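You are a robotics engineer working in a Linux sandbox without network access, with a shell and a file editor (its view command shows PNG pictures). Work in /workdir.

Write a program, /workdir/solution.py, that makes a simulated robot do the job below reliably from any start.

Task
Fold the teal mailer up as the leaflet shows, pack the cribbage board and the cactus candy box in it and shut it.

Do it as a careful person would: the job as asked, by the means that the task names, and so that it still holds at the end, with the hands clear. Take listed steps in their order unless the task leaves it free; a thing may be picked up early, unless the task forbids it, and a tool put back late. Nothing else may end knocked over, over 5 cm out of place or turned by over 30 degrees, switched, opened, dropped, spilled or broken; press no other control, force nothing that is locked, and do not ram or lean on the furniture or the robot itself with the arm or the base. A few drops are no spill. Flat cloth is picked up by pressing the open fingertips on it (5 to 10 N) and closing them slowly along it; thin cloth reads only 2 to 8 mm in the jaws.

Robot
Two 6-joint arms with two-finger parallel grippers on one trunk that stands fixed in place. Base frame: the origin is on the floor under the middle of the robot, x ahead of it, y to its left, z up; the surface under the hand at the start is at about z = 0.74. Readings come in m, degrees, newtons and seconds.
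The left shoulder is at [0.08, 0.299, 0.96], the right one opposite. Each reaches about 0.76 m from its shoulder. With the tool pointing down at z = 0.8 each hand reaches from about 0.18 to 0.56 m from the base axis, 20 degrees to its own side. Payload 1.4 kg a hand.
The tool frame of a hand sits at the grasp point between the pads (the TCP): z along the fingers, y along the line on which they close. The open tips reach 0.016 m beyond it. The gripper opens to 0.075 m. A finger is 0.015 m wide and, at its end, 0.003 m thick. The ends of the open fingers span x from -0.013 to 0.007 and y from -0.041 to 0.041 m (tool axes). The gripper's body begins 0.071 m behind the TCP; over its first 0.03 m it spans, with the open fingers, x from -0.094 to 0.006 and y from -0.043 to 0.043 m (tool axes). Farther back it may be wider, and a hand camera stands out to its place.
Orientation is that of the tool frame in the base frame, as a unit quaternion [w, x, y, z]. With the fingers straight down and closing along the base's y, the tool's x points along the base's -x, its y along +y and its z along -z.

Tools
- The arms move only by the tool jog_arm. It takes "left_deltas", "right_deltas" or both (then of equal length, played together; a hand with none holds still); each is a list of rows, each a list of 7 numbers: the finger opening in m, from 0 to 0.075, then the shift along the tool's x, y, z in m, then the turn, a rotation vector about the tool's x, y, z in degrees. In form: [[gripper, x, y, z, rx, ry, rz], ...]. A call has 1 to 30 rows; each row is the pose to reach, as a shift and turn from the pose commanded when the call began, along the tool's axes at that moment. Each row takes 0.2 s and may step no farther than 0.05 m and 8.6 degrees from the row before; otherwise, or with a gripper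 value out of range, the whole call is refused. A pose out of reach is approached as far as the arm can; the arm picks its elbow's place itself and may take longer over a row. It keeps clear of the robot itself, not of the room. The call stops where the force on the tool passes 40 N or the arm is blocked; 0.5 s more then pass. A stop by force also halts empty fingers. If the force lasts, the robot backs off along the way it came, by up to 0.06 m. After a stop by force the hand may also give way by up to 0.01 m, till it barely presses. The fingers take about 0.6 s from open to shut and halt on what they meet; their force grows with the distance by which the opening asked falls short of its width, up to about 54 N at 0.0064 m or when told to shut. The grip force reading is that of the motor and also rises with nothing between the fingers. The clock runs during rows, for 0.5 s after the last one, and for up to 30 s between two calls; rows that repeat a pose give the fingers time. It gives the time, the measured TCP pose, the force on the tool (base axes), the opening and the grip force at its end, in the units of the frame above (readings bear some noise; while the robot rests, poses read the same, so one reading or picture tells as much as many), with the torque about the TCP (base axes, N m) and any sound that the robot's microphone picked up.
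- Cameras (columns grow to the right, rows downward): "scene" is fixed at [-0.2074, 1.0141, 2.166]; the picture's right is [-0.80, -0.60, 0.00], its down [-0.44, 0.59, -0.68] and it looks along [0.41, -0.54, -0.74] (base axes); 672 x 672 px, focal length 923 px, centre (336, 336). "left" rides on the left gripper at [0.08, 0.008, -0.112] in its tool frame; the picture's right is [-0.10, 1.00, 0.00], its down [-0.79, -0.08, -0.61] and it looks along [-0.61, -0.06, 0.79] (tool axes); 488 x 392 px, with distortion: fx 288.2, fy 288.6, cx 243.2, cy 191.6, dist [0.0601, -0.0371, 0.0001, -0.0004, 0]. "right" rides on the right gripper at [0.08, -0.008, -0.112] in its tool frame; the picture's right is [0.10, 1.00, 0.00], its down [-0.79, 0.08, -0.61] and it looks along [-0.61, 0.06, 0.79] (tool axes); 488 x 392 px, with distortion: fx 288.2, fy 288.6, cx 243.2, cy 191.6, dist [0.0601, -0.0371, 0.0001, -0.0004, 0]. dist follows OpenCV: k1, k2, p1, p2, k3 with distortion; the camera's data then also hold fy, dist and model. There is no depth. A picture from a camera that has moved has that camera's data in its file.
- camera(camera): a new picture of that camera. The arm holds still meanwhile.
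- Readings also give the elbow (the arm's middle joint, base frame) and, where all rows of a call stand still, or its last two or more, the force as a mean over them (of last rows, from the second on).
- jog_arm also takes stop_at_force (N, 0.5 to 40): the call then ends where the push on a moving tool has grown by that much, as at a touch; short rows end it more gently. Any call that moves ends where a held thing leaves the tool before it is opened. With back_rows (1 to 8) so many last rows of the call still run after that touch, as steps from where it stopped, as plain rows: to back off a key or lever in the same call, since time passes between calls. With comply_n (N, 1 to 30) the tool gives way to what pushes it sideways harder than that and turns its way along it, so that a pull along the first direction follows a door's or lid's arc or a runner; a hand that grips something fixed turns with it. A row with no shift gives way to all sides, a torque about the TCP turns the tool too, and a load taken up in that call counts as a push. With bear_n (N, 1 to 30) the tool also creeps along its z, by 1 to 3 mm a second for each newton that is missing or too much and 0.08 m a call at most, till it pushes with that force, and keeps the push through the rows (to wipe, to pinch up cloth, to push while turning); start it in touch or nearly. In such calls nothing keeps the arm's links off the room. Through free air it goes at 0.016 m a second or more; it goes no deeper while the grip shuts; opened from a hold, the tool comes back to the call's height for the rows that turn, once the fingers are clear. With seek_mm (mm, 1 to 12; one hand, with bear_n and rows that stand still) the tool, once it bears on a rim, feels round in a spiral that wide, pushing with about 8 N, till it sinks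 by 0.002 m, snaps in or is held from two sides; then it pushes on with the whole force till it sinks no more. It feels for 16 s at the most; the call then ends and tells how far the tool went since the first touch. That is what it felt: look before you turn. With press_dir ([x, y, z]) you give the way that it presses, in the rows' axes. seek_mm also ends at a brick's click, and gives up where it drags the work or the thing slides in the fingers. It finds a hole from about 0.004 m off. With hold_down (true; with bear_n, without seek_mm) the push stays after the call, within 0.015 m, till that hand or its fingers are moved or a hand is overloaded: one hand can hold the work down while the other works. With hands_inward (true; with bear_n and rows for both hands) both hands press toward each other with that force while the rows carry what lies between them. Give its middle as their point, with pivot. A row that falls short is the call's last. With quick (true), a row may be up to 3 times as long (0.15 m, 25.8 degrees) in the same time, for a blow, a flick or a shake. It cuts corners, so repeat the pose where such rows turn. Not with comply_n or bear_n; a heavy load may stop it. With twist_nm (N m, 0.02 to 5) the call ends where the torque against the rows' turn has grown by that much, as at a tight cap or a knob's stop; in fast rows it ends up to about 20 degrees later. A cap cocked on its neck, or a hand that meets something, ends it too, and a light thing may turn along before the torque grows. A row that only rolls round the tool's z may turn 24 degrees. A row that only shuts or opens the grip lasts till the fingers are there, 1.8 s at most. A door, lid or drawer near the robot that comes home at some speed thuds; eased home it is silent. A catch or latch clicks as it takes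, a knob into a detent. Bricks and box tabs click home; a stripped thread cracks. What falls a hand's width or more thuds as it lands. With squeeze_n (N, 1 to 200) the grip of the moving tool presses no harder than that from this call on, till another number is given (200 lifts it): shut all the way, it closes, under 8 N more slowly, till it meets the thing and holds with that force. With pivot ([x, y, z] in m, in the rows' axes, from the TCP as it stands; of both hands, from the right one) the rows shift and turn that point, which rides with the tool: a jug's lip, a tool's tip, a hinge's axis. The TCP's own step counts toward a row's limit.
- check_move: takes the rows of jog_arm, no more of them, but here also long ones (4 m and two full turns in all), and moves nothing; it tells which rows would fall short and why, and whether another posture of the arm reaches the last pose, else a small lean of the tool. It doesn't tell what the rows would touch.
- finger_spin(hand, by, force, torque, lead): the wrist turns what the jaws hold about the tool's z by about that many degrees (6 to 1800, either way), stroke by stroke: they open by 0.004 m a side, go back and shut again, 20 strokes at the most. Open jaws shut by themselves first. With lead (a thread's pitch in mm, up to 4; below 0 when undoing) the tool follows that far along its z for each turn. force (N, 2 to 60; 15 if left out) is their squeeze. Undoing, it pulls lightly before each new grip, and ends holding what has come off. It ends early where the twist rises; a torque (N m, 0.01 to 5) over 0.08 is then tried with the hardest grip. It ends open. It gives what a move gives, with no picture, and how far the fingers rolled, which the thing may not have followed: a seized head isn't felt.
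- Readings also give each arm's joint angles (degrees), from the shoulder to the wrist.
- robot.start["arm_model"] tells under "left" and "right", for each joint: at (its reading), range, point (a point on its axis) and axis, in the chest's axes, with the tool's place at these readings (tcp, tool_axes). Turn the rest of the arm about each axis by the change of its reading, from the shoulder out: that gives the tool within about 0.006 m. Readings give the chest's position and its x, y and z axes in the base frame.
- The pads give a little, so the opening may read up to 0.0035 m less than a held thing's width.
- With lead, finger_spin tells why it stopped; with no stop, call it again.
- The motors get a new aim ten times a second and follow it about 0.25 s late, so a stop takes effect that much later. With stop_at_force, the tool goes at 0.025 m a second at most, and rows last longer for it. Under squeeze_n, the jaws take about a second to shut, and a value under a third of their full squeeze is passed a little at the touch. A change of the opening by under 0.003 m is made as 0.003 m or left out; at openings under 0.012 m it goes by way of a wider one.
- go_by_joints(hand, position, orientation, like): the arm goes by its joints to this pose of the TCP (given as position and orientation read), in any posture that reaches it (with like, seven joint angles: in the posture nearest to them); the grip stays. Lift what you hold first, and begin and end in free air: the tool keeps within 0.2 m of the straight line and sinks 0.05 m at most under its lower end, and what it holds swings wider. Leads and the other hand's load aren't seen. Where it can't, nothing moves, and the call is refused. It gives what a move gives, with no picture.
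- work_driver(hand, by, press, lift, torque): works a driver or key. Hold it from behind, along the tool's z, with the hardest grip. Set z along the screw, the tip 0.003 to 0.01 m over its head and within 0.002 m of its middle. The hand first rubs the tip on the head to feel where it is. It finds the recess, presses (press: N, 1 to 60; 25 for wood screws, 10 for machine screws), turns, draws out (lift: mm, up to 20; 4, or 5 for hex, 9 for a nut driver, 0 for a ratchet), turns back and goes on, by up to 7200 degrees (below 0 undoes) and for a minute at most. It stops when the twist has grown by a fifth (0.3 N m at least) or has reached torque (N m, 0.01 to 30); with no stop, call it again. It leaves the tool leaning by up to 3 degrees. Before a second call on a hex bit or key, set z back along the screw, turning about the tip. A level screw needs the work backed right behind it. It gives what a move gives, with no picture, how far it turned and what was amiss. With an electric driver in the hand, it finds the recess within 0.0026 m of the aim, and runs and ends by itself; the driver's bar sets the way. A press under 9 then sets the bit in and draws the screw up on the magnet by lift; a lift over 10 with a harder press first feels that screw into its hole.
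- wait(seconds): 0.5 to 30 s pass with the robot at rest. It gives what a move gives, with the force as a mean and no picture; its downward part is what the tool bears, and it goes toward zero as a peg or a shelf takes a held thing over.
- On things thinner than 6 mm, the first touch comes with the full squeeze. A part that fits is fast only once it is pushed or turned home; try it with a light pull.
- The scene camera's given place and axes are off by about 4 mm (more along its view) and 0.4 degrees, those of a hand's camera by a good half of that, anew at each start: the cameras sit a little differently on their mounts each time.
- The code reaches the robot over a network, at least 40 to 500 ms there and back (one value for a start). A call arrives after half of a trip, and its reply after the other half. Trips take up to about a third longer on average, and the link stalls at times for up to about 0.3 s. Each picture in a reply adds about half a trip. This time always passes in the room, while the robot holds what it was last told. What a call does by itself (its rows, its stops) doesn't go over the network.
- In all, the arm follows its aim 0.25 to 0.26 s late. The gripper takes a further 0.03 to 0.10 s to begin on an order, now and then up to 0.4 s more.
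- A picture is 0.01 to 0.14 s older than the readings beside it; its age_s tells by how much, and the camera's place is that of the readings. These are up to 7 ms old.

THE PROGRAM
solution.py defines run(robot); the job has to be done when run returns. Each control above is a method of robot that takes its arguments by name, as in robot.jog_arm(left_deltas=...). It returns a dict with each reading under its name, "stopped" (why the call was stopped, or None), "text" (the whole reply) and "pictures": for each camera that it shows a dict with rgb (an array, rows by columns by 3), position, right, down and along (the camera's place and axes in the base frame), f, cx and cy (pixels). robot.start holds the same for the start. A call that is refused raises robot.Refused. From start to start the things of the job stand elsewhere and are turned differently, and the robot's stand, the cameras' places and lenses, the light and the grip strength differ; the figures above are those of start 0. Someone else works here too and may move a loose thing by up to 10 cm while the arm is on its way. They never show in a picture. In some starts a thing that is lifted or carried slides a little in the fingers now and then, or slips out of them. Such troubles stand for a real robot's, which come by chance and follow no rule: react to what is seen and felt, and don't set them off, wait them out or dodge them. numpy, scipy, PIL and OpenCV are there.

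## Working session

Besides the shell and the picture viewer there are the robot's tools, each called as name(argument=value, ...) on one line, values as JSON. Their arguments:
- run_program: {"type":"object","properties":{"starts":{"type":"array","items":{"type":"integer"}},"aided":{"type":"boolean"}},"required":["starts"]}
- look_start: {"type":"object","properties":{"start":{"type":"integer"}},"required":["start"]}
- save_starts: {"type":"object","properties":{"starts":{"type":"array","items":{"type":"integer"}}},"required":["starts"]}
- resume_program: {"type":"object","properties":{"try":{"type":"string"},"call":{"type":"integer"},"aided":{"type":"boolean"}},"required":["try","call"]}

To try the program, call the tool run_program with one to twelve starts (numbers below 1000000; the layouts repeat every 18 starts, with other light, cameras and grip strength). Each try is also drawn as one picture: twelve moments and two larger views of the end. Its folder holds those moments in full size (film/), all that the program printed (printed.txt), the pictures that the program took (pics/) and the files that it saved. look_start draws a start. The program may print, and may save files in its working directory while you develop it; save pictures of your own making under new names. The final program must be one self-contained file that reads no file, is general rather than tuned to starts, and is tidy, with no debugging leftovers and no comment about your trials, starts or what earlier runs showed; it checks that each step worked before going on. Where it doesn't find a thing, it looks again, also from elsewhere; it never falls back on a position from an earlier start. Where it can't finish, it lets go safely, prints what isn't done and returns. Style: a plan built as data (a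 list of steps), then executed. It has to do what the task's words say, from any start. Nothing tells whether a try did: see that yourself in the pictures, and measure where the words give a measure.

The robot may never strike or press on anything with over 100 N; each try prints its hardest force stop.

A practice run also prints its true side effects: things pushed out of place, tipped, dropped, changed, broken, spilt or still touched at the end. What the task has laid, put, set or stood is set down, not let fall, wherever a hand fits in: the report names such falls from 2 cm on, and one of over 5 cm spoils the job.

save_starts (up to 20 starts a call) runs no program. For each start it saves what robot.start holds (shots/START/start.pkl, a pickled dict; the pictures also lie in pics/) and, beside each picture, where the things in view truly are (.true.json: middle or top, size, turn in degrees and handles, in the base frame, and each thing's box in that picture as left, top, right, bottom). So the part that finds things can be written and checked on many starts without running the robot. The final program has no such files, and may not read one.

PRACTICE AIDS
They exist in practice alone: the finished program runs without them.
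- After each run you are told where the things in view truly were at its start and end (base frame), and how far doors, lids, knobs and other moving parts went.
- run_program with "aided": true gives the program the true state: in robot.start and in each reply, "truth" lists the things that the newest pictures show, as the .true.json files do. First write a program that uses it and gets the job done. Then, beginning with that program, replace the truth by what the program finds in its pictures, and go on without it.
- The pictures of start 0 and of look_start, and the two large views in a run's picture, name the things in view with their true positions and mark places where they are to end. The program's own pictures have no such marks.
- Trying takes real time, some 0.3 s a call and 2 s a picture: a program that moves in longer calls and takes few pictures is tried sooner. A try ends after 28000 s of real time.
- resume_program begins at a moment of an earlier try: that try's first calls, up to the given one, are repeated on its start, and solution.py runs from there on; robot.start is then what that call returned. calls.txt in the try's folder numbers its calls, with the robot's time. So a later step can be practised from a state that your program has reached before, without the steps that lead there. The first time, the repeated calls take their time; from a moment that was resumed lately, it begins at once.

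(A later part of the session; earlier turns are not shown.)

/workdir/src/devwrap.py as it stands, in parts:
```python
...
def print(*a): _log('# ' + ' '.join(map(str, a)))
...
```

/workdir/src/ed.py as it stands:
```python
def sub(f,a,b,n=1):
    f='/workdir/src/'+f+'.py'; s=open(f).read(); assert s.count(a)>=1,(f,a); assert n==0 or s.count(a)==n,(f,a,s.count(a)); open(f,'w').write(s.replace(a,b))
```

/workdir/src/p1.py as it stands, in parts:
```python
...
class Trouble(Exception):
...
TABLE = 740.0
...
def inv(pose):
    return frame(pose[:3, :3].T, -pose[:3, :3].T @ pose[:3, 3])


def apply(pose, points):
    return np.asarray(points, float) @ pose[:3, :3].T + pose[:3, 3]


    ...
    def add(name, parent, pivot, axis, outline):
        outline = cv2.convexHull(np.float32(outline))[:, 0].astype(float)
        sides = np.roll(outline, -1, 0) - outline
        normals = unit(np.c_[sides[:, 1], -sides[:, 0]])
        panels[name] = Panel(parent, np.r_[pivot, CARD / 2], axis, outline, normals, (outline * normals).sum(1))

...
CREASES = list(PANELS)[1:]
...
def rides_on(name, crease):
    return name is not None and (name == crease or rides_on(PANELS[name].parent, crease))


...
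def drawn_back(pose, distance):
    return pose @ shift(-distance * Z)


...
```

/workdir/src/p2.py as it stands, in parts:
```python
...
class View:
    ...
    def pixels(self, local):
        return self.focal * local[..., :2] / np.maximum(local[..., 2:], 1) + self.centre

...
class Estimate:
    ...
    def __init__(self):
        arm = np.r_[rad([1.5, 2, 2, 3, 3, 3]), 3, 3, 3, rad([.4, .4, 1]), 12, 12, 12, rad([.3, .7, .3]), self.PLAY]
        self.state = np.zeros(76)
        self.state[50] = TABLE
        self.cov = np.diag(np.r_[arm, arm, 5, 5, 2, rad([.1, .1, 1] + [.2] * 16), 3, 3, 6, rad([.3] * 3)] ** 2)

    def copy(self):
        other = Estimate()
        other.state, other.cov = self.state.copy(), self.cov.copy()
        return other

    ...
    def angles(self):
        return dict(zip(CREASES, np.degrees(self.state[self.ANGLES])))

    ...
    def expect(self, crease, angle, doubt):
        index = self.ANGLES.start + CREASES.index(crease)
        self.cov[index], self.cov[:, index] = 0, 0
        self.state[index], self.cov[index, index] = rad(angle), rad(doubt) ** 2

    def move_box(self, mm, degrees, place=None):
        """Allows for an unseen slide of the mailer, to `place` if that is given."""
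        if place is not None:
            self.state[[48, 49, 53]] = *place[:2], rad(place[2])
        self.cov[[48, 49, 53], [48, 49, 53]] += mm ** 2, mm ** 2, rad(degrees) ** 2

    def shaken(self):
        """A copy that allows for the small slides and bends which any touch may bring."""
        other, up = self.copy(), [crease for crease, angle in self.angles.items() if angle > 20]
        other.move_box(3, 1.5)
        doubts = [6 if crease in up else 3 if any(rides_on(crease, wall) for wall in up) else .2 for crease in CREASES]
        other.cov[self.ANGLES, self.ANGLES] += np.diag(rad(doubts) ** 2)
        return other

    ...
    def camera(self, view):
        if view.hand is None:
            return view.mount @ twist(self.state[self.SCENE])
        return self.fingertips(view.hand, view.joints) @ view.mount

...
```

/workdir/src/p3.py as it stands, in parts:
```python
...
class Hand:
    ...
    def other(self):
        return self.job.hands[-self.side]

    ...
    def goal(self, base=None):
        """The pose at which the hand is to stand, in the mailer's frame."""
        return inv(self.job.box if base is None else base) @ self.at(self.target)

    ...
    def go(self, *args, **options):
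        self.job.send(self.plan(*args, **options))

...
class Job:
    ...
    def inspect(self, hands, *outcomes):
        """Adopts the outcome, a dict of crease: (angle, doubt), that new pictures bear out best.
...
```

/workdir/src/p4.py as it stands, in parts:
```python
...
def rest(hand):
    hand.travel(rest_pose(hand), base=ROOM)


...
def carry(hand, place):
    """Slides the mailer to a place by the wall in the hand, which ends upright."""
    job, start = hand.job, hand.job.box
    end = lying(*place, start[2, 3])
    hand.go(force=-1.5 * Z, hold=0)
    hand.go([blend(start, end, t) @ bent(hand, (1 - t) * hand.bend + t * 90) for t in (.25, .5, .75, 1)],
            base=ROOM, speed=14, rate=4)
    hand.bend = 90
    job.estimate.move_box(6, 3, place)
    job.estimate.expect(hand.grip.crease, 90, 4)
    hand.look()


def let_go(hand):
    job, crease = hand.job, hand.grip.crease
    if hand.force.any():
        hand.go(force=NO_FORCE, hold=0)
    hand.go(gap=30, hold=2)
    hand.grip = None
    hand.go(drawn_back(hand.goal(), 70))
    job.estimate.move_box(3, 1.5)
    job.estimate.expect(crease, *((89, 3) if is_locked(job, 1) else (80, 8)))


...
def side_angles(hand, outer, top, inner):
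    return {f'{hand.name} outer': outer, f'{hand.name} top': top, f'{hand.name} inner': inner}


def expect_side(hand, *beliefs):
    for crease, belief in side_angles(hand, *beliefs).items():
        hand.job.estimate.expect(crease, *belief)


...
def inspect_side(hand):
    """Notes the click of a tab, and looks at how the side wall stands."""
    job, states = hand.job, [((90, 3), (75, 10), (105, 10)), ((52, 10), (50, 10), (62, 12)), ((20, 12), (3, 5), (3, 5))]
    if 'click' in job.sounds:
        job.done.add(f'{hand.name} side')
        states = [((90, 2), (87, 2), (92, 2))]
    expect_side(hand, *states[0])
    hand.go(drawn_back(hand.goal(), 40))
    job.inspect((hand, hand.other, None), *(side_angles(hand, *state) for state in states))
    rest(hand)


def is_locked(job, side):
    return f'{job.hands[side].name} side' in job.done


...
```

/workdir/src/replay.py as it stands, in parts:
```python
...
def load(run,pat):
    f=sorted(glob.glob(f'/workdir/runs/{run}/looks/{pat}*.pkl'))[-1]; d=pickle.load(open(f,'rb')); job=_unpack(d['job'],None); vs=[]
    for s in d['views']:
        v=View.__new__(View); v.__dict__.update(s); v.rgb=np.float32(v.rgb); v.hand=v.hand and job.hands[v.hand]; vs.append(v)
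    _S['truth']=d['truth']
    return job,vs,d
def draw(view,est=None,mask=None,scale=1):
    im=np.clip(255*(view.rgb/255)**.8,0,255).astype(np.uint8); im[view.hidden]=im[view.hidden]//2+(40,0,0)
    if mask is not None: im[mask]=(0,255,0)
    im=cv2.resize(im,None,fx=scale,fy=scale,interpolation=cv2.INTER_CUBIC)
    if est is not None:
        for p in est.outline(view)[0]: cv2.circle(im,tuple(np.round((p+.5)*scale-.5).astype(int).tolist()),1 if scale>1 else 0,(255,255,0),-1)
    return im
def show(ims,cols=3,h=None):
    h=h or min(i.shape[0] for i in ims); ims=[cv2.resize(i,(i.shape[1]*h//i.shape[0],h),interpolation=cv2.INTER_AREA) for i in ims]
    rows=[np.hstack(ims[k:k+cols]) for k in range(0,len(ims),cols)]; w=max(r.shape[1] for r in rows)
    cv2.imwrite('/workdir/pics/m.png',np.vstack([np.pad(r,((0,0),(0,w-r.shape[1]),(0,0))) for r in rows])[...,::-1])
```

```bash
cd /workdir && cat src/p1.py
```

```text
"""Folds a teal mailer, packs a cribbage board and a candy box in it and shuts it.

The job is the list PLAN at the end of the file. Each step has an action and a test of its result; a step is repeated
until the test holds. The cameras keep one estimate of the mailer's place, its crease angles and the arms' errors.

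Lengths are in mm, angles in degrees (joints and the estimate: radians), forces in N. The mailer's frame has its
origin under the middle of the base, x to the right and y toward the lid; a crease is at 0 when flat and at 90 when
shut. A hand's frame is the tool frame moved to the fingertips.
"""
import re
from collections import namedtuple
from functools import lru_cache

import cv2
import numpy as np
from scipy.ndimage import map_coordinates
from scipy.optimize import minimize
from scipy.spatial.distance import cdist
from scipy.spatial.transform import Rotation


class Trouble(Exception):
    """Something did not go as planned; the step has to begin again."""


# ---------------------------------------------------------------------------------------------------------- geometry

rad = np.radians
norm = np.linalg.norm
X, Y, Z = np.eye(3)
ROOM = np.eye(4)
TABLE = 740.0


def rot(vector):
    return cv2.Rodrigues(np.asarray(vector, float))[0]


def rotvec(matrix):
    return cv2.Rodrigues(matrix[:3, :3])[0].ravel()


def turn(axis, degrees):
    return rot(rad(degrees) * axis)


def frame(rotation=ROOM[:3, :3], point=(0, 0, 0)):
    result = ROOM.copy()
    result[:3, :3], result[:3, 3] = rotation, point
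    return result


def shift(point):
    return frame(point=point)


def twist(values):
    return frame(rot(values[3:]), values[:3])


def inv(pose):
    return frame(pose[:3, :3].T, -pose[:3, :3].T @ pose[:3, 3])


def apply(pose, points):
    return np.asarray(points, float) @ pose[:3, :3].T + pose[:3, 3]


def unit(vectors):
    return vectors / (norm(vectors, axis=-1, keepdims=True) + 1e-12)


def blend(a, b, t):
    return frame(rot(t * rotvec(b @ inv(a))) @ a[:3, :3], (1 - t) * a[:3, 3] + t * b[:3, 3])


def apart(a, b):
    """Distance and angle between two poses."""
    return np.array([norm(a[:3, 3] - b[:3, 3]), np.degrees(norm(rotvec(b @ inv(a))))])


def wrap(degrees):
    return (degrees + 180) % 360 - 180


def lying(x, y, yaw, z=TABLE):
    return frame(turn(Z, yaw), (x, y, z))


def place_of(pose):
    """x, y and yaw of a pose."""
    return np.array([pose[0, 3], pose[1, 3], np.degrees(np.arctan2(pose[1, 0], pose[0, 0]))])


def block(xs, ys, zs):
    return np.array([(x, y, z) for x in xs for y in ys for z in zs], float)


def rigid(axes):
    u, _, v = np.linalg.svd(np.array(axes, float).T)
    return u @ v


# -------------------------------------------------------------------------------------------------------- the mailer

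CARD = 3.0
HALF_LENGTH, HALF_WIDTH, WALL = 88.3, 51.5, 63.1
RIM = HALF_WIDTH + WALL
Panel = namedtuple('Panel', 'parent pivot axis outline normals limits')


def blank_panels():
    """The flat blank as a tree of convex panels, each hinged on its parent."""
    panels = {}

    def add(name, parent, pivot, axis, outline):
        outline = cv2.convexHull(np.float32(outline))[:, 0].astype(float)
        sides = np.roll(outline, -1, 0) - outline
        normals = unit(np.c_[sides[:, 1], -sides[:, 0]])
        panels[name] = Panel(parent, np.r_[pivot, CARD / 2], axis, outline, normals, (outline * normals).sum(1))

    def mirrored(half, signs):
        return np.r_[half, np.array(half) * signs]

    add('base', None, (0, 0), X, mirrored([(HALF_LENGTH, -HALF_WIDTH), (HALF_LENGTH, HALF_WIDTH)], (-1, 1)))
    add('front', 'base', (0, -HALF_WIDTH), -X, mirrored([(85.5, -RIM), (85.5, -HALF_WIDTH)], (-1, 1)))
    add('back', 'base', (0, HALF_WIDTH), X, mirrored([(85.5, HALF_WIDTH), (85.5, RIM)], (-1, 1)))
    add('lid', 'back', (0, RIM), X, mirrored([(78.1, RIM), (78.1, 214.2)], (-1, 1)))
    add('flap', 'lid', (0, 214), X, mirrored([(72.6, 214), (72.5, 252), (66.4, 265.4), (53, 271.6)], (-1, 1)))
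    ear = np.array([(85, 55), (128, 55), (132.4, 58.5), (132.4, 96.8), (107, 111.4), (85, 112.4)])
    wing = np.array([(77.3, 115.6), (97.9, 123.3), (118.5, 141.5), (131.2, 159.8), (131, 189.4), (77.3, 208.2)])
    for side, name in ((-1, 'left '), (1, 'right ')):
        for part, parent, pivot, outline in (
                ('front ear', 'front', 85, ear * (1, -1)),
                ('back ear', 'back', 85, ear),
                ('outer', 'base', HALF_LENGTH, mirrored([(HALF_LENGTH, 53.3), (152.3, 53.1)], (1, -1))),
                ('top', name + 'outer', 151.3, mirrored([(151.3, 48.8), (158.1, 48.8)], (1, -1))),
                ('inner', name + 'top', 158.1, mirrored([(158.1, 48.8), (219.5, 45.9)], (1, -1))),
                ('wing', 'lid', 77.3, wing)):
            add(name + part, parent, (side * pivot, 0), -side * Y, outline * (side, 1))
    return panels


PANELS = blank_panels()
CREASES = list(PANELS)[1:]


def panel_frame(angles, name):
    """Where a panel lies in the mailer's frame; its own coordinates are those of the flat blank."""
    panel = PANELS[name]
    if panel.parent is None:
        return ROOM
    fold = turn(panel.axis, angles.get(name, 0))
    return panel_frame(angles, panel.parent) @ frame(fold, panel.pivot - fold @ panel.pivot)


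def on_panel(angles, name, x, y, z=0):
    return apply(panel_frame(angles, name), (x, y, z))


def outside(panel, points):
    """How far points of a panel's plane lie outside its outline."""
    return (points[..., :2] @ panel.normals.T - panel.limits).max(-1)


def mailer_shape(angles):
    return [apply(panel_frame(angles, name), np.insert(panel.outline, 2, CARD / 2, 1))
            for name, panel in PANELS.items()]


def rides_on(name, crease):
    return name is not None and (name == crease or rides_on(PANELS[name].parent, crease))


def outline_samples(step=4):
    """Points on the cut edges and the creases, as rows: panel, x, y, outward normal, whether it is a crease."""
    rows = []

    def walk(name, corners, hole=False):
        panel = PANELS[name]
        for a, b in zip(corners, corners[1:]):
            normal = unit(np.array([b[1] - a[1], a[0] - b[0]]))
            count = max(1, round(norm(b - a) / step))
            for p in a + np.outer((np.arange(count) + .5) / count, b - a):
                joins = [other for other in PANELS if outside(PANELS[other], p + 1.2 * normal) < 0]
                tab_or_notch = name == 'front' and abs(p[0]) < 12 or 'inner' in name and abs(p[1]) < 11
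                if hole or panel.parent in joins or not (joins or tab_or_notch):
                    rows.append([list(PANELS).index(name), *p, *normal, panel.parent in joins])

    for name, panel in PANELS.items():
        walk(name, np.r_[panel.outline, panel.outline[:1]])
    for side in (-1, 1):
        walk('base', side * np.array([(79.2, -11), (79.2, 11), (84, 11), (84, -11), (79.2, -11)]), hole=True)
    walk('front', np.array([(10 * np.cos(a), 10 * np.sin(a) - RIM) for a in rad(np.linspace(160, 20, 7))]), hole=True)
    return np.array(rows)


OUTLINE = outline_samples()
RIDES = np.array([[rides_on(name, crease) for crease in CREASES] for name in PANELS])


# ---------------------------------------------------------------------------------------------------------- the robot

TIP = shift(16 * Z)
SHELF = block((-140, 160), (-450, 450), (818, 893))


class Arm:
    """Kinematics of one arm, up to its fingertips."""
    JOINTS = [0, 1, 3, 4, 5, 6]
    WEIGHT = np.array([1, 1, 1, 200, 200, 200])

    def __init__(self, start, name):
        model = start['arm_model'][name]
        chest = frame(rigid(start['chest axes']), 1000 * np.array(start['chest position']))
        self.zero = rad(model['at'])[self.JOINTS]
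        self.low, self.high = rad(model['range'])[self.JOINTS].T
        self.points = apply(chest, 1000 * np.array(model['point'])[self.JOINTS])
        self.axes = unit(np.array(model['axis'])[self.JOINTS]) @ chest[:3, :3].T
        self.tip = chest @ frame(rigid(model['tool_axes']), 1000 * np.array(model['tcp'])) @ TIP

    def chain(self, q):
        """The fingertips' pose, and a point and the axis of each joint."""
        pose, points, axes = ROOM, [], []
        for point, axis, angle in zip(self.points, self.axes, q - self.zero):
            points.append(apply(pose, point))
            axes.append(pose[:3, :3] @ axis)
            swing = rot(axis * angle)
            pose = pose @ frame(swing, point - swing @ point)
        return pose @ self.tip, np.array(points), np.array(axes)

    def forward(self, q):
        return self.chain(q)[0]

    def jacobian(self, q, at=(0, 0, 0)):
        pose, points, axes = self.chain(q)
        return pose, np.r_[np.cross(axes, apply(pose, at) - points).T, axes.T]

    def solve(self, goal, q=None):
        """Joint angles for a pose, and by how much they miss it."""
        if q is None:
            wrist = apply(goal, -186 * Z) - self.points[0]
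            q = np.r_[np.arctan2(wrist[1], wrist[0]) * self.axes[0, 2], rad([35, 90, 50, 90, 0])]
        for _ in range(30):
            pose, jacobian = self.jacobian(q)
            error = np.r_[goal[:3, 3] - pose[:3, 3], rotvec(goal @ inv(pose))] * self.WEIGHT
            jacobian *= self.WEIGHT[:, None]
            step = np.linalg.solve(jacobian.T @ jacobian + 10 * np.eye(6), jacobian.T @ error)
            last, q = q, np.clip(q + step * min(1, .4 / (abs(step).max() + 1e-12)), self.low, self.high)
            if abs(q - last).max() < 1e-4:
                break
        return q, norm(error)

    def links(self, q):
        """Upper arm, forearm and wrist as balls: rows of x, y, z, radius."""
        _, p, axes = self.chain(q)
        up = unit(np.cross(axes[2], p[3] - p[2]))
        motor = axes[4] * np.sign(axes[4] @ (p[4] - p[5]))
        rods = ((p[1], p[2], 45, 8), (p[2] - 50 * up, p[3], 40, 9), (p[3] - 15 * axes[3], p[3] + 15 * axes[3], 42, 2),
                (p[4] + 15 * motor, p[4] + 35 * motor, 40, 2))
        return np.concatenate([np.insert(np.linspace(a, b, count), 3, radius, 1) for a, b, radius, count in rods])


def hand_shape(side, gap):
    """Fingers, rail, body and camera as convex pieces in the hand's frame."""
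    sections = ((0, -7, 3), (-25, -20, 6), (-50, -48, 13), (-72, -92, 26), (-86, -92, 26))
    pieces = [np.concatenate([block((x, 7), (way * gap / 2, way * (gap / 2 + thick)), [z]) for z, x, thick in pair])
              for way in (-1, 1) for pair in zip(sections, sections[1:])]
    ring = 32 * np.exp(1j * np.arange(8) * np.pi / 4)
    body = np.array([(p.real - 44, p.imag, z) for p in ring for z in (-100, -215)])
    y = -8 * side
    return pieces + [block((-94, 6), (-43, 43), (-87, -108)), body, block((-20, 80), (y - 5, y + 5), (-130, -140)),
                     block((66, 98), (y - 15, y + 15), (-122, -152))]


@lru_cache(None)
def hand_cloud(side, gap):
    """Points all over the hand, about 12 mm apart."""
    points = np.concatenate([(piece[:, None] * t + piece * (1 - t)).reshape(-1, 3)
                             for t in (0, .5, .33, .17) for piece in hand_shape(side, gap)])
    return points[np.unique(np.round(points / 16), axis=0, return_index=True)[1]]


def aim(camera, lean_x=0, lean_y=0):
    """A hand's orientation: fingers down, its camera toward that azimuth, its top leaning toward +x and +y."""
    return rot(rad([-lean_y, lean_x, 0])) @ turn(Z, camera) @ np.diag([1., -1, -1])


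def put(point, orientation, spot=(0, 0, 0)):
    """The hand's pose that has its `spot` at `point`."""
    return frame(orientation, point) @ shift(-np.asarray(spot, float))


def drawn_back(pose, distance):
    return pose @ shift(-distance * Z)


def corner(orientation, direction):
    """The spot of the shut fingertips that leads in a direction."""
    return np.clip(orientation.T @ direction / .15, -1, 1) * (7, 3, 0)


def touch(point, orientation, direction):
    return put(point, orientation, corner(orientation, direction))
```

```bash
cd /workdir && ls src && cat src/build.py && cat src/dev*.py | head -190
```

```text
build.py
devwrap.py
dry.py
ed.py
p1.py
p2.py
p3.py
p4.py
p5.py
replay.py
t_mask.py
t_survey.py
import sys
s=''.join(open(f'/workdir/src/p{k}.py').read() for k in(1,2,3,4,5))
if sys.argv[1:]:
    s+=open('/workdir/src/devwrap.py').read()
    if len(sys.argv)>2: s+=f'DEV.update({sys.argv[2]})\n'
    if len(sys.argv)>3: s+=open(sys.argv[3]).read()
compile(s,'solution.py','exec'); open('/workdir/solution.py','w').write(s); print(len(s.splitlines()),'lines')


# ======================================================================================== DEV WRAPPER (never in the final)
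import os as _os, pickle as _pk, sys as _sys, glob as _glob, time as _time, traceback as _tb, copy as _copy
np.set_printoptions(precision=1, suppress=True, linewidth=220)
DEV = dict(stop=None, verbose=True, views=True, hook=None)
_S = dict(truth={}, n=0, shown={}, log=None, M=None, nview=0)
_TN = {'front': 'front wall', 'back': 'back wall', 'lid': 'lid', 'flap': 'tuck flap'}
for _s in ('left ', 'right '):
    _TN.update({_s + a: _s + b for a, b in (('front ear', 'front ear'), ('back ear', 'back ear'), ('outer', 'outer wall'),
                                            ('top', 'wall top'), ('inner', 'inner wall'), ('wing', 'lid wing'))})
_SH = {c: ''.join(w[0] for w in c.split()) if ' ' in c else c[:2] for c in CREASES}
def _f(v, k=0): return '[' + ' '.join(f'{a:.{k}f}' for a in v) + ']'
def _log(t):
    _S['log'].write(t + '\n'); _S['log'].flush()
def _ta(): return {c: _S['truth']['teal mailer ' + n]['now'] for c, n in _TN.items() if 'teal mailer ' + n in _S['truth']}
def _tp(n):
    t = _S['truth'].get(n)
    return None if t is None else np.r_[1000 * np.array(t['centre'][:2]), t['yaw']]
def _state(job):
    t = _tp('teal mailer'); o = 'box' + _f(place_of(job.box))
    if t is not None:
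        d = place_of(job.box) - t; d[2] = wrap(2 * d[2]) / 2; o += ' err' + _f(d)
    ta = _ta()
    return o + ' ' + ' '.join(f"{_SH[c]}={a:.0f}" + (f"({ta[c]:.0f})" if c in ta and abs(ta[c] - a) > 2.5 else '') for c, a in job.angles.items() if abs(a) > 2 or abs(ta.get(c, 0)) > 2)
def _caller():
    f = _sys._getframe(2)
    while f.f_code.co_name in ('go', 'send', 'call', '_send', '_call', 'follow', 'travel', 'look', '_look', 'run', '<genexpr>', '<listcomp>', 'view', '_view', '_inspect', 'inspect', '<lambda>'): f = f.f_back
    return f'{f.f_code.co_name}:{f.f_lineno}'
_call0, _send0, _view0, _take0, _insp0, _item0, _best0, _fit0 = Job.call, Job.send, Job.view, Job.take_in, Job.inspect, Job.find_item, Job.best_place, Job.fit
def _call(job, tool, **k):
    _S['n'] += 1
    r = _call0(job, tool, **k)
    for t in r.get('truth', []): _S['truth'][t['name']] = t
    ex = {a: b for a, b in r.items() if not a.startswith(('left_', 'right_', 'chest')) and a not in ('text', 'time', 'truth', 'pictures') and b and 'joints allow' not in a and 'stops so far' not in a}
    if ex: _log(f"    ! {str(ex)[:260]}")
    return r
def _send(job, *plans):
    rec = {}
    for hand, rows, learn in plans:
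        q = hand.joints(); qs = []
        for pose, _ in [(hand.sent, 0)] + rows: q = hand.arm.solve(pose, q)[0]; qs.append(q)
        rec[hand] = dict(side=hand.side, n=_S['n'], cmd=np.array(qs), q0=hand.joints(), target=hand.target, heading=hand.heading, sag=hand.sag, learn=learn, force=hand.force, grip=bool(hand.grip), load=bool(hand.load), who=_caller())
    try:
        _send0(job, *plans)
        with open('moves.pkl', 'ab') as f:
            for hand, r in rec.items(): _pk.dump(dict(r, q=hand.joints(), n1=_S['n'], F=job.reading[hand.name + '_wrist_force'], T=job.reading[hand.name + '_torque']), f)
    finally:
        o = f"  {_S['n']} {_caller()}"
        for hand, _, _ in plans:
            p = hand.point(hand.contact); e = p - apply(hand.goal(), hand.contact)
            o += f" |{hand.name[0]}{_f(p)} e{_f(e)} F{_f(job.box[:3, :3].T @ job.reading[hand.name + '_wrist_force'])}"
            if hand.opening > 1 or hand.gap: o += f" g{hand.opening:.1f}/{job.reading[hand.name + '_finger_force']:.0f}"
            if hand.joint_margin(hand.joints()) < 3: o += ' Q' + _f(np.degrees(hand.joints()))
        t = _tp('teal mailer')
        if t is not None:
            t = np.r_[t, _S['truth']['teal mailer']['tilt']]
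            if _S['M'] is None or (abs(t - _S['M']) > 2.5).any(): o += ' M' + _f(t); _S['M'] = t
        ch = {c: a for c, a in _ta().items() if abs(a - _S['shown'].get(c, 0)) > 2.5}; _S['shown'].update(ch)
        _log(o + ' ' + ' '.join(f'{_SH[c]}={a:.0f}' for c, a in ch.items()))
def _view(job, hand=None, reply=None):
    v = _view0(job, hand, reply); v.n = _S['n']; return v
def _dump(job, kind, views, **k):
    if not DEV['views']: return
    _S['nview'] += 1; vs = []
    for v in views:
        v = _copy.copy(v); v.rgb = np.uint8(v.rgb); v.hand = v.hand and v.hand.side; vs.append(v.__dict__)
    _os.makedirs('looks', exist_ok=True)
    with open(f"looks/{_S['n']:03d}_{kind}.pkl", 'wb') as f: _pk.dump(dict(job=_pack(job), views=vs, truth=dict(_S['truth']), **k), f)
def _fit(job, views, est):
    r = _fit0(job, views, est); _S['fit'] = r[1:]; _S.setdefault('fits', []).append(r); return r
def _take(job, *views):
    before = [h.point() for h in job.hands.values()]
    if len(views) == 1: _dump(job, 'look', views)
    ok = _take0(job, *views)
    d = ' '.join(h.name[0] + _f(h.point() - b) for h, b in zip(job.hands.values(), before) if any(v.hand is h for v in views))
    _log(f"  {_S['n']} LOOK {''.join(v.hand.name[0] if v.hand else 's' for v in views)} {'' if ok else 'BAD '}{_S['fit'][0]:.0f}/{_S['fit'][1]:.0f} {d} {_state(job)}")
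    return ok
def _inspect(job, hands, *outs):
    _S['fits'] = []; seen = []
    def v(job, hand=None, reply=None):
        seen.append(_view(job, hand, reply))
        if len(seen) == len(hands): _dump(job, 'inspect', seen, outcomes=outs)
        return seen[-1]
    Job.view = v
    try: _insp0(job, hands, *outs)
    finally:
        Job.view = _view
        _log('    inspect ' + ' | '.join(' '.join(f'{_SH[c]}{b[0]:.0f}>{r[0].angles[c]:.0f}' for c, b in o.items()) + f' {r[1]:.0f}/{r[2]:.0f}' for o, r in zip(outs, _S['fits'])))
def _item(job, item, views, floor=TABLE):
    _dump(job, 'item' + item.name[1], views[-4:], name=item.name, floor=floor)
    ok = _item0(job, item, views, floor); t = _tp('cribbage board' if 'board' in item.name else 'cactus candy box')
    o = f"  {_S['n']} ITEM {item.name[:5]} {len(views)}v " + (_f(item.place) if ok else 'NOT FOUND')
    if t is not None:
        d = (item.place if ok else 0) - t; d[2] = wrap(2 * d[2]) / 2; o += ' err' + _f(d)
    _log(o); return ok
def _best(job, usual, stages, supports=()):
    p = _best0(job, usual, stages, supports)
    if _caller().split(':')[0] != 'pinch_place': _log(f'    place {_f(p)} usual {usual} strain {job.strain(lying(*p), stages):.2f}')
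    return p
Job.call, Job.send, Job.view, Job.take_in, Job.inspect, Job.find_item, Job.best_place, Job.fit = _call, _send, _view, _take, _inspect, _item, _best, _fit
def _pack(job):
    h = {s: {k: (tuple(v) if k == 'grip' and v else (v[0].name, v[1]) if k == 'load' and v else v) for k, v in hand.__dict__.items() if k not in ('job', 'arm')} for s, hand in job.hands.items()}
    return _copy.deepcopy(dict(hands=h, arms={s: hand.arm.__dict__ for s, hand in job.hands.items()}, est=job.estimate.__dict__, room=job.room.__dict__, done=job.done, n=_S['n'], truth=_S['truth'],
                items={n: {k: v for k, v in i.__dict__.items() if k != 'colour'} for n, i in job.items.items()},
                reading={k: v for k, v in job.reading.items() if k not in ('pictures', 'arm_model', 'truth')}))
def _unpack(d, robot):
    class R: start = _pk.load(open('/workdir/shots/0/start.pkl', 'rb'))
    job = Job(R); job.robot = robot; job.reading = d['reading']; job.done = d['done']
    job.estimate.__dict__.update(d['est']); job.room.__dict__.update(d['room'])
    for n, i in d['items'].items(): job.items[n].__dict__.update(i)
    for s, h in d['hands'].items():
        hand = job.hands[s]; hand.__dict__.update(h); hand.arm.__dict__.update(d['arms'][s])
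        if hand.grip: hand.grip = Grip(*hand.grip)
        if hand.load: hand.load = job.items[hand.load[0]], hand.load[1]
    _S['n'] = d['n']; _S['truth'] = d['truth']
    return job
def _key(r): return np.r_[r['time'], r['left_joint angles'], r['right_joint angles']]
class _Stop(BaseException): pass
def ckpt(job, name):
    _os.makedirs('/workdir/ck2', exist_ok=True)
    with open(f"/workdir/ck2/{job.reading['time']:08.1f}_{_os.getpid()}_{int(_time.time())}.pkl", 'wb') as f: _pk.dump(_pack(job), f)
    _log(f"== {name} | call {_S['n']} t={job.reading['time']:.0f} real={_time.time() - _S['t0']:.0f} cpu={_time.process_time():.0f} | {_state(job)}")
def _wrap(step):
    def action(job):
        ckpt(job, step.name)
        if DEV['stop'] and DEV['stop'] in step.name: raise _Stop
        try: step.action(job)
        except Trouble as t:
            _log(f'  TROUBLE {t}')
            _S['troubles'] = _S.get('troubles', 0) + 1
            if _S['troubles'] >= DEV.get('halt', 99): raise _Stop
            raise
    return step._replace(action=action)
PLAN = [_wrap(s) for s in PLAN]
_print = print
def print(*a): _log('# ' + ' '.join(map(str, a)))
def run(robot):
    _S['log'] = open('log.txt', 'w'); _S['t0'] = _time.time()
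    if robot.start['time'] > 1:
        t = robot.start['time']; fs = [f for f in _glob.glob('/workdir/ck2/*.pkl') if abs(float(_os.path.basename(f).split('_')[0]) - t) < 3]
        ds = [_pk.load(open(f, 'rb')) for f in sorted(fs, key=_os.path.getmtime)]
        d = min(ds, key=lambda d: abs(_key(d['reading']) - _key(robot.start)).sum())
        _log(f"resumed at {d['n']} mismatch {abs(_key(d['reading']) - _key(robot.start)).sum():.1f}"); job = _unpack(d, robot)
    else:
        job = Job(robot)
        for t in robot.start.get('truth', []): _S['truth'][t['name']] = t
    try:
        if DEV['hook']: DEV['hook'](job); ckpt(job, 'hook done')
        else:
            left = work(job); attempt(clear_hands, job); ckpt(job, 'END')
            _print('not done: ' + left[0].name if left else 'DONE')
    except _Stop: _print('stopped')
    except Exception: _log(_tb.format_exc()); _print(_tb.format_exc()[-600:])
    _print(_state(job))
```

```bash
cd /workdir && cat > /tmp/e.py <<'EOF'
exec(open('src/ed.py').read())
sub('p2', """        self.state[50] = TABLE
""", """        self.state[50] = TABLE
        self.fixed = ()
""")
sub('p2', """        other.state, other.cov = self.state.copy(), self.cov.copy()
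""", """        other.state, other.cov, other.fixed = self.state.copy(), self.cov.copy(), self.fixed
""")
sub('p2', """    def move_box(self, mm, degrees, place=None):""", """    def fix(self, crease, angle):
        \"\"\"Notes that a crease is locked.\"\"\"
        self.expect(crease, angle, 1)
        self.fixed += (crease,)

    def move_box(self, mm, degrees, place=None):""")
sub('p2', """        other, up = self.copy(), [crease for crease, angle in self.angles.items() if angle > 20]
        other.move_box(3, 1.5)
        doubts = [6 if crease in up else 3 if any(rides_on(crease, wall) for wall in up) else .2 for crease in CREASES]
""", """        other, up = self.copy(), [crease for crease, angle in self.angles.items() if angle > 20]
        other.move_box(3, 1.5)
        doubts = [.2 if crease in self.fixed else 6 if crease in up else 3 * any(rides_on(crease, wall) for wall in up)
                  for crease in CREASES]
""")
sub('p4', """        job.done.add(f'{hand.name} side')
        states = [((90, 2), (87, 2), (92, 2))]
    expect_side(hand, *states[0])
    hand.go(drawn_back(hand.goal(), 40))
    job.inspect((hand, hand.other, None), *(side_angles(hand, *state) for state in states))
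    rest(hand)


def is_locked(job, side):
    return f'{job.hands[side].name} side' in job.done
""", """        ears = {f'{hand.name} {wall} ear': 90 for wall in ('front', 'back')}
        for crease, angle in {**side_angles(hand, 90, 85, 94), **ears, 'front': 89, 'back': 89}.items():
            job.estimate.fix(crease, angle)
    else:
        expect_side(hand, *states[0])
        hand.go(drawn_back(hand.goal(), 40))
        job.inspect((hand, hand.other, None), *(side_angles(hand, *state) for state in states))
    rest(hand)


def is_locked(job, side):
    return f'{job.hands[side].name} top' in job.estimate.fixed
""")
sub('p4', """    job.estimate.expect(crease, *((89, 3) if is_locked(job, 1) else (80, 8)))
""", """    if crease not in job.estimate.fixed:
        job.estimate.expect(crease, 80, 8)
""")
sub('p4', """    job.estimate.expect(hand.grip.crease, 90, 4)
""", """    if hand.grip.crease not in job.estimate.fixed:
        job.estimate.expect(hand.grip.crease, 90, 4)
""")
EOF
python3 /tmp/e.py
cat > src/h_fix.py <<'EOF'
_unpack0 = _unpack
def _unpack(d, robot):
    job = _unpack0(d, robot)
    for n in ('left', 'right'):
        if n + ' side' in job.done and n + ' top' not in job.estimate.fixed:
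            for c, a in {n + ' outer': 90, n + ' top': 85, n + ' inner': 94, n + ' front ear': 90, n + ' back ear': 90, 'front': 89, 'back': 89}.items(): job.estimate.fix(c, a)
    return job
EOF
python3 src/build.py dev "halt=1" src/h_fix.py
```

```text
2349 lines
```

resume_program(try="100_start11", call=358, aided=true)

```text
start 11: the program ran to its end; ended at 725 s after 54 calls; force stops 0; side effects: none; picture: runs/101_start11/film.png
truly, at the start (base frame, m): teal mailer middle [0.408, 0.015, 0.741], turned -99.0 degrees; cribbage board middle [0.529, 0.264, 0.748], turned 51.0 degrees; teal mailer inside top [0.412, 0.014, 0.743], turned -99.0 degrees; cactus candy box middle [0.23, -0.163, 0.749], turned 91.0 degrees; teal mailer right front ear middle [0.31, -0.079, 0.741], turned to -0.0 degrees (shut 90.0, open 0.0); teal mailer right outer wall middle [0.389, -0.104, 0.741], turned to -0.0 degrees (shut 90.0, open 0.0); teal mailer right wall top middle [0.383, -0.138, 0.741], turned to -0.0 degrees (shut 90.0, open 0.0); teal mailer right inner wall middle [0.378, -0.172, 0.741], turned to -0.0 degrees (shut 90.0, open 0.0); teal mailer front wall middle [0.326, 0.028, 0.741], turned to 0.0 degrees (shut 90.0, open 0.0); teal mailer right back ear middle [0.471, -0.104, 0.741], turned to 0.0 degrees (shut 90.0, open 0.0); teal mailer back wall middle [0.49, 0.001, 0.741], turned to -0.0 degrees (shut 90.0, open 0.0); teal mailer left front ear middle [0.344, 0.134, 0.741], turned to -0.0 degrees (shut 90.0, open 0.0); teal mailer right lid wing middle [0.554, -0.11, 0.741], turned to 0.0 degrees (shut 90.0, open 0.0); teal mailer left outer wall middle [0.427, 0.133, 0.741], turned to -0.0 degrees (shut 90.0, open 0.0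); teal mailer lid middle [0.57, -0.011, 0.741], turned to -0.0 degrees (shut 90.0, open 0.0); teal mailer left back ear middle [0.505, 0.108, 0.741], turned to 0.0 degrees (shut 90.0, open 0.0)
truly, at the end (base frame, m): teal mailer middle [0.357, 0.023, 0.741], turned -92.0 degrees; cribbage board middle [0.36, 0.022, 0.751], turned -92.0 degrees; cactus candy box middle [0.327, -0.413, 0.749], turned 0.0 degrees; teal mailer left lid wing middle [0.412, 0.121, 0.854], turned to 1.0 degrees (shut 90.0, open 0.0); teal mailer left wall top middle [0.36, 0.108, 0.805], turned to 81.0 degrees (shut 90.0, open 0.0); teal mailer left outer wall middle [0.36, 0.111, 0.773], turned to 89.6 degrees (shut 90.0, open 0.0); teal mailer left inner wall middle [0.36, 0.104, 0.775], turned to 98.3 degrees (shut 90.0, open 0.0); teal mailer right lid wing middle [0.405, -0.079, 0.854], turned to 1.1 degrees (shut 90.0, open 0.0); teal mailer left back ear middle [0.389, 0.107, 0.772], turned to 89.5 degrees (shut 90.0, open 0.0); teal mailer right wall top middle [0.354, -0.062, 0.805], turned to 86.6 degrees (shut 90.0, open 0.0); teal mailer tuck flap middle [0.409, 0.021, 0.932], turned to -1.0 degrees (shut 90.0, open 0.0); mailer leaflet middle [0.589, -0.425, 0.873], turned -90.0 degrees; teal mailer right outer wall middle [0.354, -0.065, 0.773], turned to 89.6 degrees (shut 90.0, open 0.0); teal mailer lid middle [0.409, 0.021, 0.854], turned to -0.2 degrees (shut 90.0, open 0.0); teal mailer front wall middle [0.306, 0.025, 0.773], turned to 90.1 degrees (shut 90.0, open 0.0); teal mailer back wall middle [0.409, 0.021, 0.773], turned to 90.1 degrees (shut 90.0, open 0.0)
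truly, parts that move: teal mailer right front ear turns from 90 (shut) to 0 (open) degrees: -0 at the start, -0 to 91.1 on the way, 89.4 at the end; teal mailer right outer wall turns from 90 (shut) to 0 (open) degrees: -0 at the start, -0.1 to 90.4 on the way, 89.6 at the end; teal mailer right wall top turns from 90 (shut) to 0 (open) degrees: -0 at the start, -0 to 91.3 on the way, 86.6 at the end; teal mailer right inner wall turns from 90 (shut) to 0 (open) degrees: -0 at the start, -0 to 110 on the way, 92.8 at the end; teal mailer front wall turns from 90 (shut) to 0 (open) degrees: 0 at the start, 0 to 90.5 on the way, 90.1 at the end; teal mailer right back ear turns from 90 (shut) to 0 (open) degrees: 0 at the start, 0 to 90.1 on the way, 89.4 at the end; teal mailer back wall turns from 90 (shut) to 0 (open) degrees: -0 at the start, -0 to 90.7 on the way, 90.1 at the end; teal mailer left front ear turns from 90 (shut) to 0 (open) degrees: -0 at the start, -1.1 to 157 on the way, 89.5 at the end
stopped
box[356 22 -89] err[-1 -1 3] fr=88 ba=89 li=3(-0) lfe=90 lbe=90 lo=90 lt=85(81) li=94(98) rfe=90 rbe=90 ro=90 rt=85 ri=94 rw=2
```

```bash
cd /workdir && cut -c1-200 runs/101_start11/log.txt | sed 's/ lfe=90 lbe=90 lo=90.*ri=94//'
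```

```text
resumed at 358 mismatch 0.0
# pack the cribbage board
== pack the cribbage board | call 358 t=641 real=0 cpu=1 | box[376 36 -94] err[2 4 0] fr=89 ba=89 li=3(0) rw=4(1)
    place [350 20 -90] usual (350, 20, -90) strain 0.00
  359 carry:1529 |r[38 -50 3] e[-3 1 3] F[1 -1 4] g2.5/52 M[374 32 -94 0] fr=90 ba=90 lfe=90 lbe=90 lo=90 lt=81 li=98 rfe=89 rbe=89 ro=90 rt=87 ri=93
  360 carry:1530 |r[55 -63 4] e[-7 9 4] F[-2 0 3] g2.5/53 M[355 21 -89 2] 
  361 LOOK r 44/73 r[5 -9 -0] box[359 24 -90] err[4 3 -1] fr=88 ba=89 li=6(0) rw=4(1)
  362 let_go:1542 |r[39 -51 4] e[-6 9 4] F[-1 1 1] g2.5/54 
  363 let_go:1543 |r[42 -54 3] e[-3 6 3] F[-0 1 1] g29.7/0 
  364 let_go:1545 |r[87 -61 58] e[1 -2 2] F[1 -0 0] g29.7/0 
  365 LOOK r 101/156 r[-1 0 -1] box[357 24 -89] err[4 4 -0] fr=88 ba=89 li=5(0)
  366 rest:1207 |r[335 -93 156] e[1 1 -0] F[-1 1 -0] g29.7/0 
  367 approach:1277 |l[-390 -22 89] e[-3 -1 -0] F[-0 -2 -0] g75.0/0 
  368 ITEM cribb 1v [326 411 31] err[1 7 1]
  369 pick_up:1297 |l[-386 -27 30] e[1 1 1] F[0 -1 0] g75.0/0 
  370 pick_up:1298 |l[-388 -27 4] e[-0 1 -1] F[-0 1 -0] g75.0/0 
  371 pick_up:1299 |l[-387 -28 2] e[0 -0 -2] F[0 0 2] g41.2/49 
  372 pick_up:1302 |l[-388 -24 37] e[-1 3 -3] F[0 0 -1] g41.2/48 
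  373 pack:1391 |l[-387 -30 105] e[1 -2 0] F[-0 -0 -1] g41.2/48 
  374 pack:1392 |l[-152 -29 111] e[-2 3 -0] F[0 1 -1] g41.2/49 
  375 LOOK l 59/103 l[-2 2 -0] box[356 22 -89] err[3 2 0] fr=88 ba=89 li=3(0) rw=2
  376 pack:1395 |l[3 -12 99] e[3 -2 3] F[-1 -1 -0] g41.2/49 
  377 set_down:1310 |l[1 2 22] e[1 -1 1] F[1 0 -0] g41.2/49 
  378 set_down:1312 |l[-2 2 10] e[-2 -0 3] F[-0 1 3] g41.2/49 
  379 set_down:1313 |l[-2 5 10] e[-2 2 3] F[1 -0 2] g51.2/0 M[351 20 -89 0] 
  380 set_down:1315 |l[-3 -11 93] e[-3 0 -0] F[-0 1 -1] g51.2/0 
  381 pack:1397 |l[-3 -11 93] e[-3 -0 0] F[-1 -1 -1] g75.0/0 
  382 ITEM cribb 1v NOT FOUND err[-354 -19 89]
  385 ITEM cribb 3v NOT FOUND err[-354 -19 89]
  386 look_around:1221 |l[-287 -20 191] e[1 1 0] F[-1 -0 0] g75.0/0 M[357 23 -92 0] 
  387 look_around:1221 |r[356 -40 154] e[2 2 -2] F[-1 -1 -0] g29.7/0 
  390 ITEM cribb 3v NOT FOUND err[-360 -22 -88]
  391 look_around:1221 |l[-289 79 193] e[-3 -0 2] F[-1 -1 0] g75.0/0 
  392 look_around:1221 |r[329 57 150] e[-4 1 0] F[-0 -1 -0] g29.7/0 
  395 ITEM cribb 6v NOT FOUND err[-360 -22 -88]
  396 look_around:1221 |l[-288 -62 193] e[0 -1 1] F[1 0 0] g75.0/0 
  397 look_around:1221 |r[331 -99 156] e[-0 -2 0] F[0 1 0] g29.7/0 
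  400 ITEM cribb 9v NOT FOUND err[-360 -22 -88]
  401 look_around:1221 |l[-287 -22 190] e[1 -1 -2] F[0 -0 0] g75.0/0 
  402 look_around:1221 |r[311 -39 158] e[2 2 2] F[-1 -1 0] g29.7/0 
  405 ITEM cribb 12v NOT FOUND err[-360 -22 -88]
  407 look_around:1221 |l[-285 -17 189] e[2 4 -2] F[-0 1 1] g75.0/0 
  409 look_around:1221 |r[353 -21 155] e[-0 3 -1] F[1 1 -1] g29.7/0 
  412 ITEM cribb 15v NOT FOUND err[-360 -22 -88]
  TROUBLE the cribbage board is not to be seen
```

```bash
cd /workdir && ls runs/101_start11/pics | head -30; ls runs/101_start11/looks; cat dev/mont.py; cat src/replay.py
```

```text
414_right.json
414_right.png
418_right.json
418_right.png
422_left.json
422_left.png
429_left.json
429_left.png
436_left.json
436_left.png
437_left.json
437_left.png
438_right.json
438_right.png
439_scene.json
439_scene.png
442_left.json
442_left.png
443_right.json
443_right.png
444_scene.json
444_scene.png
447_left.json
447_left.png
448_right.json
448_right.png
449_scene.json
449_scene.png
452_left.json
452_left.png
361_look.pkl
365_look.pkl
368_itemr.pkl
375_look.pkl
382_itemr.pkl
385_itemr.pkl
390_itemr.pkl
395_itemr.pkl
400_itemr.pkl
405_itemr.pkl
412_itemr.pkl
import sys,glob,os
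from PIL import Image,ImageDraw
def mont(files,out,cols=3,scale=1.0):
    ims=[Image.open(f).convert('RGB') for f in files]
    w=int(488*scale);h=int(392*scale)
    if all(i.size[0]==i.size[1] for i in ims): h=w
    W=Image.new('RGB',(w*cols,h*((len(ims)+cols-1)//cols)))
    for k,(i,f) in enumerate(zip(ims,files)):
        s=min(w/i.size[0],h/i.size[1]); i=i.resize((int(i.size[0]*s),int(i.size[1]*s)),Image.LANCZOS)
        ImageDraw.Draw(i).text((3,3),os.path.basename(f)[:-4],fill=(255,255,0))
        W.paste(i,(w*(k%cols),h*(k//cols)))
    W.save(out)
if __name__=='__main__':
    # mont.py run first last cols scale [pattern]
    d=sorted(glob.glob(f'/workdir/runs/{sys.argv[1]}*'))[-1]
    a,b=int(sys.argv[2]),int(sys.argv[3])
    pat=sys.argv[6] if len(sys.argv)>6 else ''
    fs=[f for f in sorted(glob.glob(d+'/pics/*.png')) if a<=int(os.path.basename(f).split('_')[0])<=b and pat in os.path.basename(f)]
    print(len(fs),[os.path.basename(f)[:-4] for f in fs])
    mont(fs,'/workdir/pics/m.png',int(sys.argv[4]),float(sys.argv[5]))
import os,sys,glob,pickle
os.environ['OMP_NUM_THREADS']='1'
exec(compile(''.join(open(f'/workdir/src/p{k}.py').read() for k in(1,2,3,4,5)),'/workdir/solution.py','exec'))
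_src=open('/workdir/src/devwrap.py').read()
exec(_src.replace('Job.call, Job.send, Job.view, Job.take_in, Job.inspect, Job.find_item, Job.best_place, Job.fit = _call','_ = _call').replace('_print = print\ndef print','def _p'))
def load(run,pat):
    f=sorted(glob.glob(f'/workdir/runs/{run}/looks/{pat}*.pkl'))[-1]; d=pickle.load(open(f,'rb')); job=_unpack(d['job'],None); vs=[]
    for s in d['views']:
        v=View.__new__(View); v.__dict__.update(s); v.rgb=np.float32(v.rgb); v.hand=v.hand and job.hands[v.hand]; vs.append(v)
    _S['truth']=d['truth']
    return job,vs,d
def draw(view,est=None,mask=None,scale=1):
    im=np.clip(255*(view.rgb/255)**.8,0,255).astype(np.uint8); im[view.hidden]=im[view.hidden]//2+(40,0,0)
    if mask is not None: im[mask]=(0,255,0)
    im=cv2.resize(im,None,fx=scale,fy=scale,interpolation=cv2.INTER_CUBIC)
    if est is not None:
        for p in est.outline(view)[0]: cv2.circle(im,tuple(np.round((p+.5)*scale-.5).astype(int).tolist()),1 if scale>1 else 0,(255,255,0),-1)
    return im
def show(ims,cols=3,h=None):
    h=h or min(i.shape[0] for i in ims); ims=[cv2.resize(i,(i.shape[1]*h//i.shape[0],h),interpolation=cv2.INTER_AREA) for i in ims]
    rows=[np.hstack(ims[k:k+cols]) for k in range(0,len(ims),cols)]; w=max(r.shape[1] for r in rows)
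    cv2.imwrite('/workdir/pics/m.png',np.vstack([np.pad(r,((0,0),(0,w-r.shape[1]),(0,0))) for r in rows])[...,::-1])
```

View /workdir/runs/101_start11/film.png

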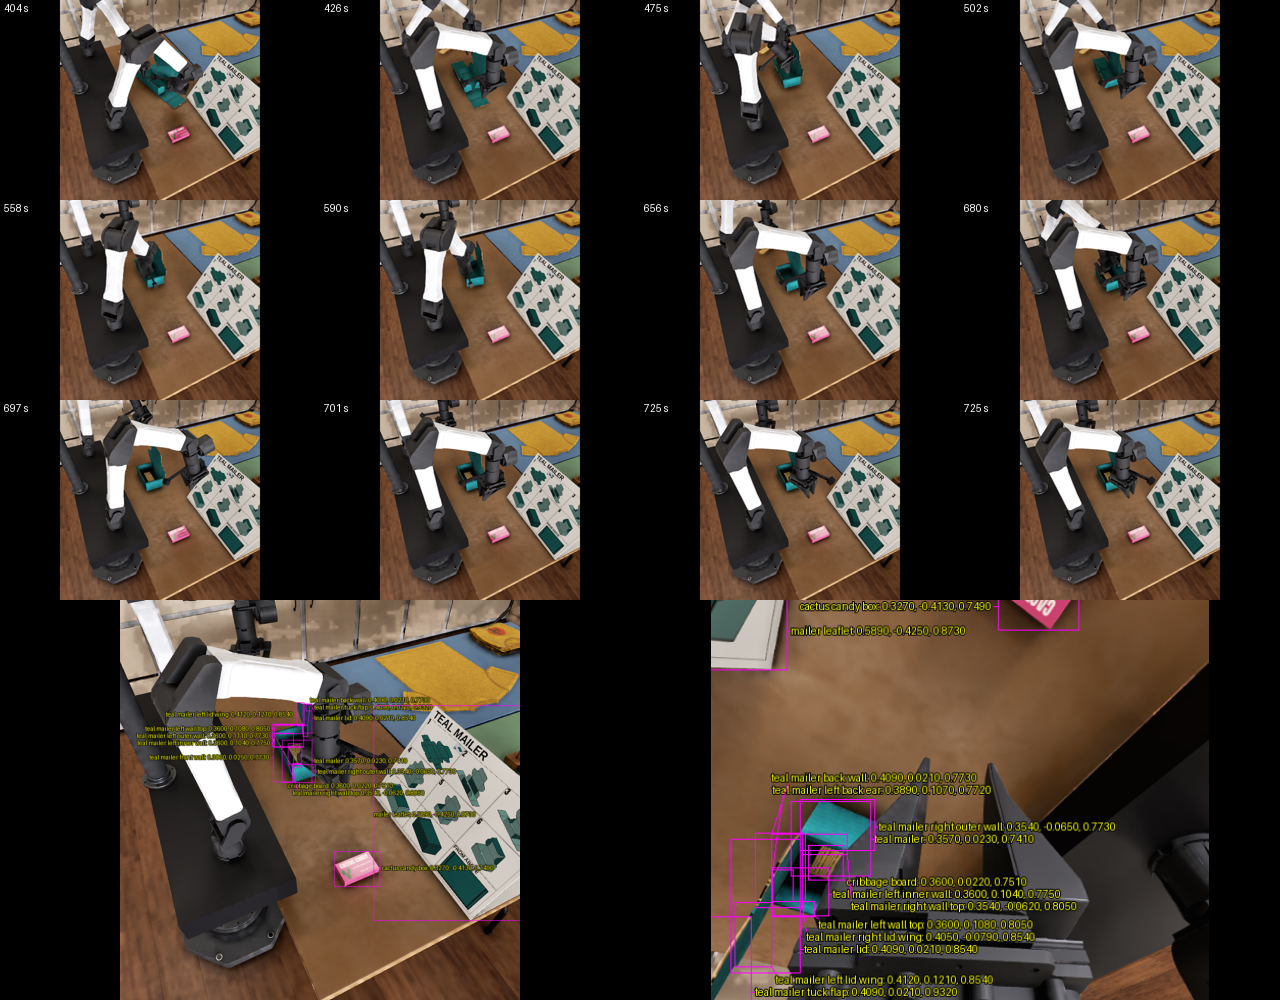

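```bash
cd /workdir && cat > /tmp/t.py <<'EOF'
exec(open('/workdir/src/replay.py').read())
ims=[]
for pat in ('375_look','382_item','385_item'):
    job,vs,d=load('101_start11',pat)
    for v in vs[:1] if pat!='385_item' else vs[1:]:
        ims.append(draw(v,job.estimate))
show(ims,2,392)
job,vs,d=load('101_start11','382_item'); v=vs[0]
cam=job.estimate.camera(v)
for p in ((0,3,20),(30,3,20),(-30,10,20),(0,-35,3)):
    px=v.pixels(apply(inv(cam)@job.box,p)).round().astype(int); print(p,px,v.rgb[px[1]-3:px[1]+3,px[0]-3:px[0]+3].reshape(-1,3).mean(0), v.tint)
EOF
python3 /tmp/t.py
```

```text
(0, 3, 20) [246 114] [141.8  98.7  47.2] 0.54545456
(30, 3, 20) [250 150] [110.1  75.7  37. ] 0.54545456
(-30, 10, 20) [252  71] [102.3  75.2  35.5] 0.54545456
(0, -35, 3) [195 114] [ 3.8 17.7 16.4] 0.54545456
```

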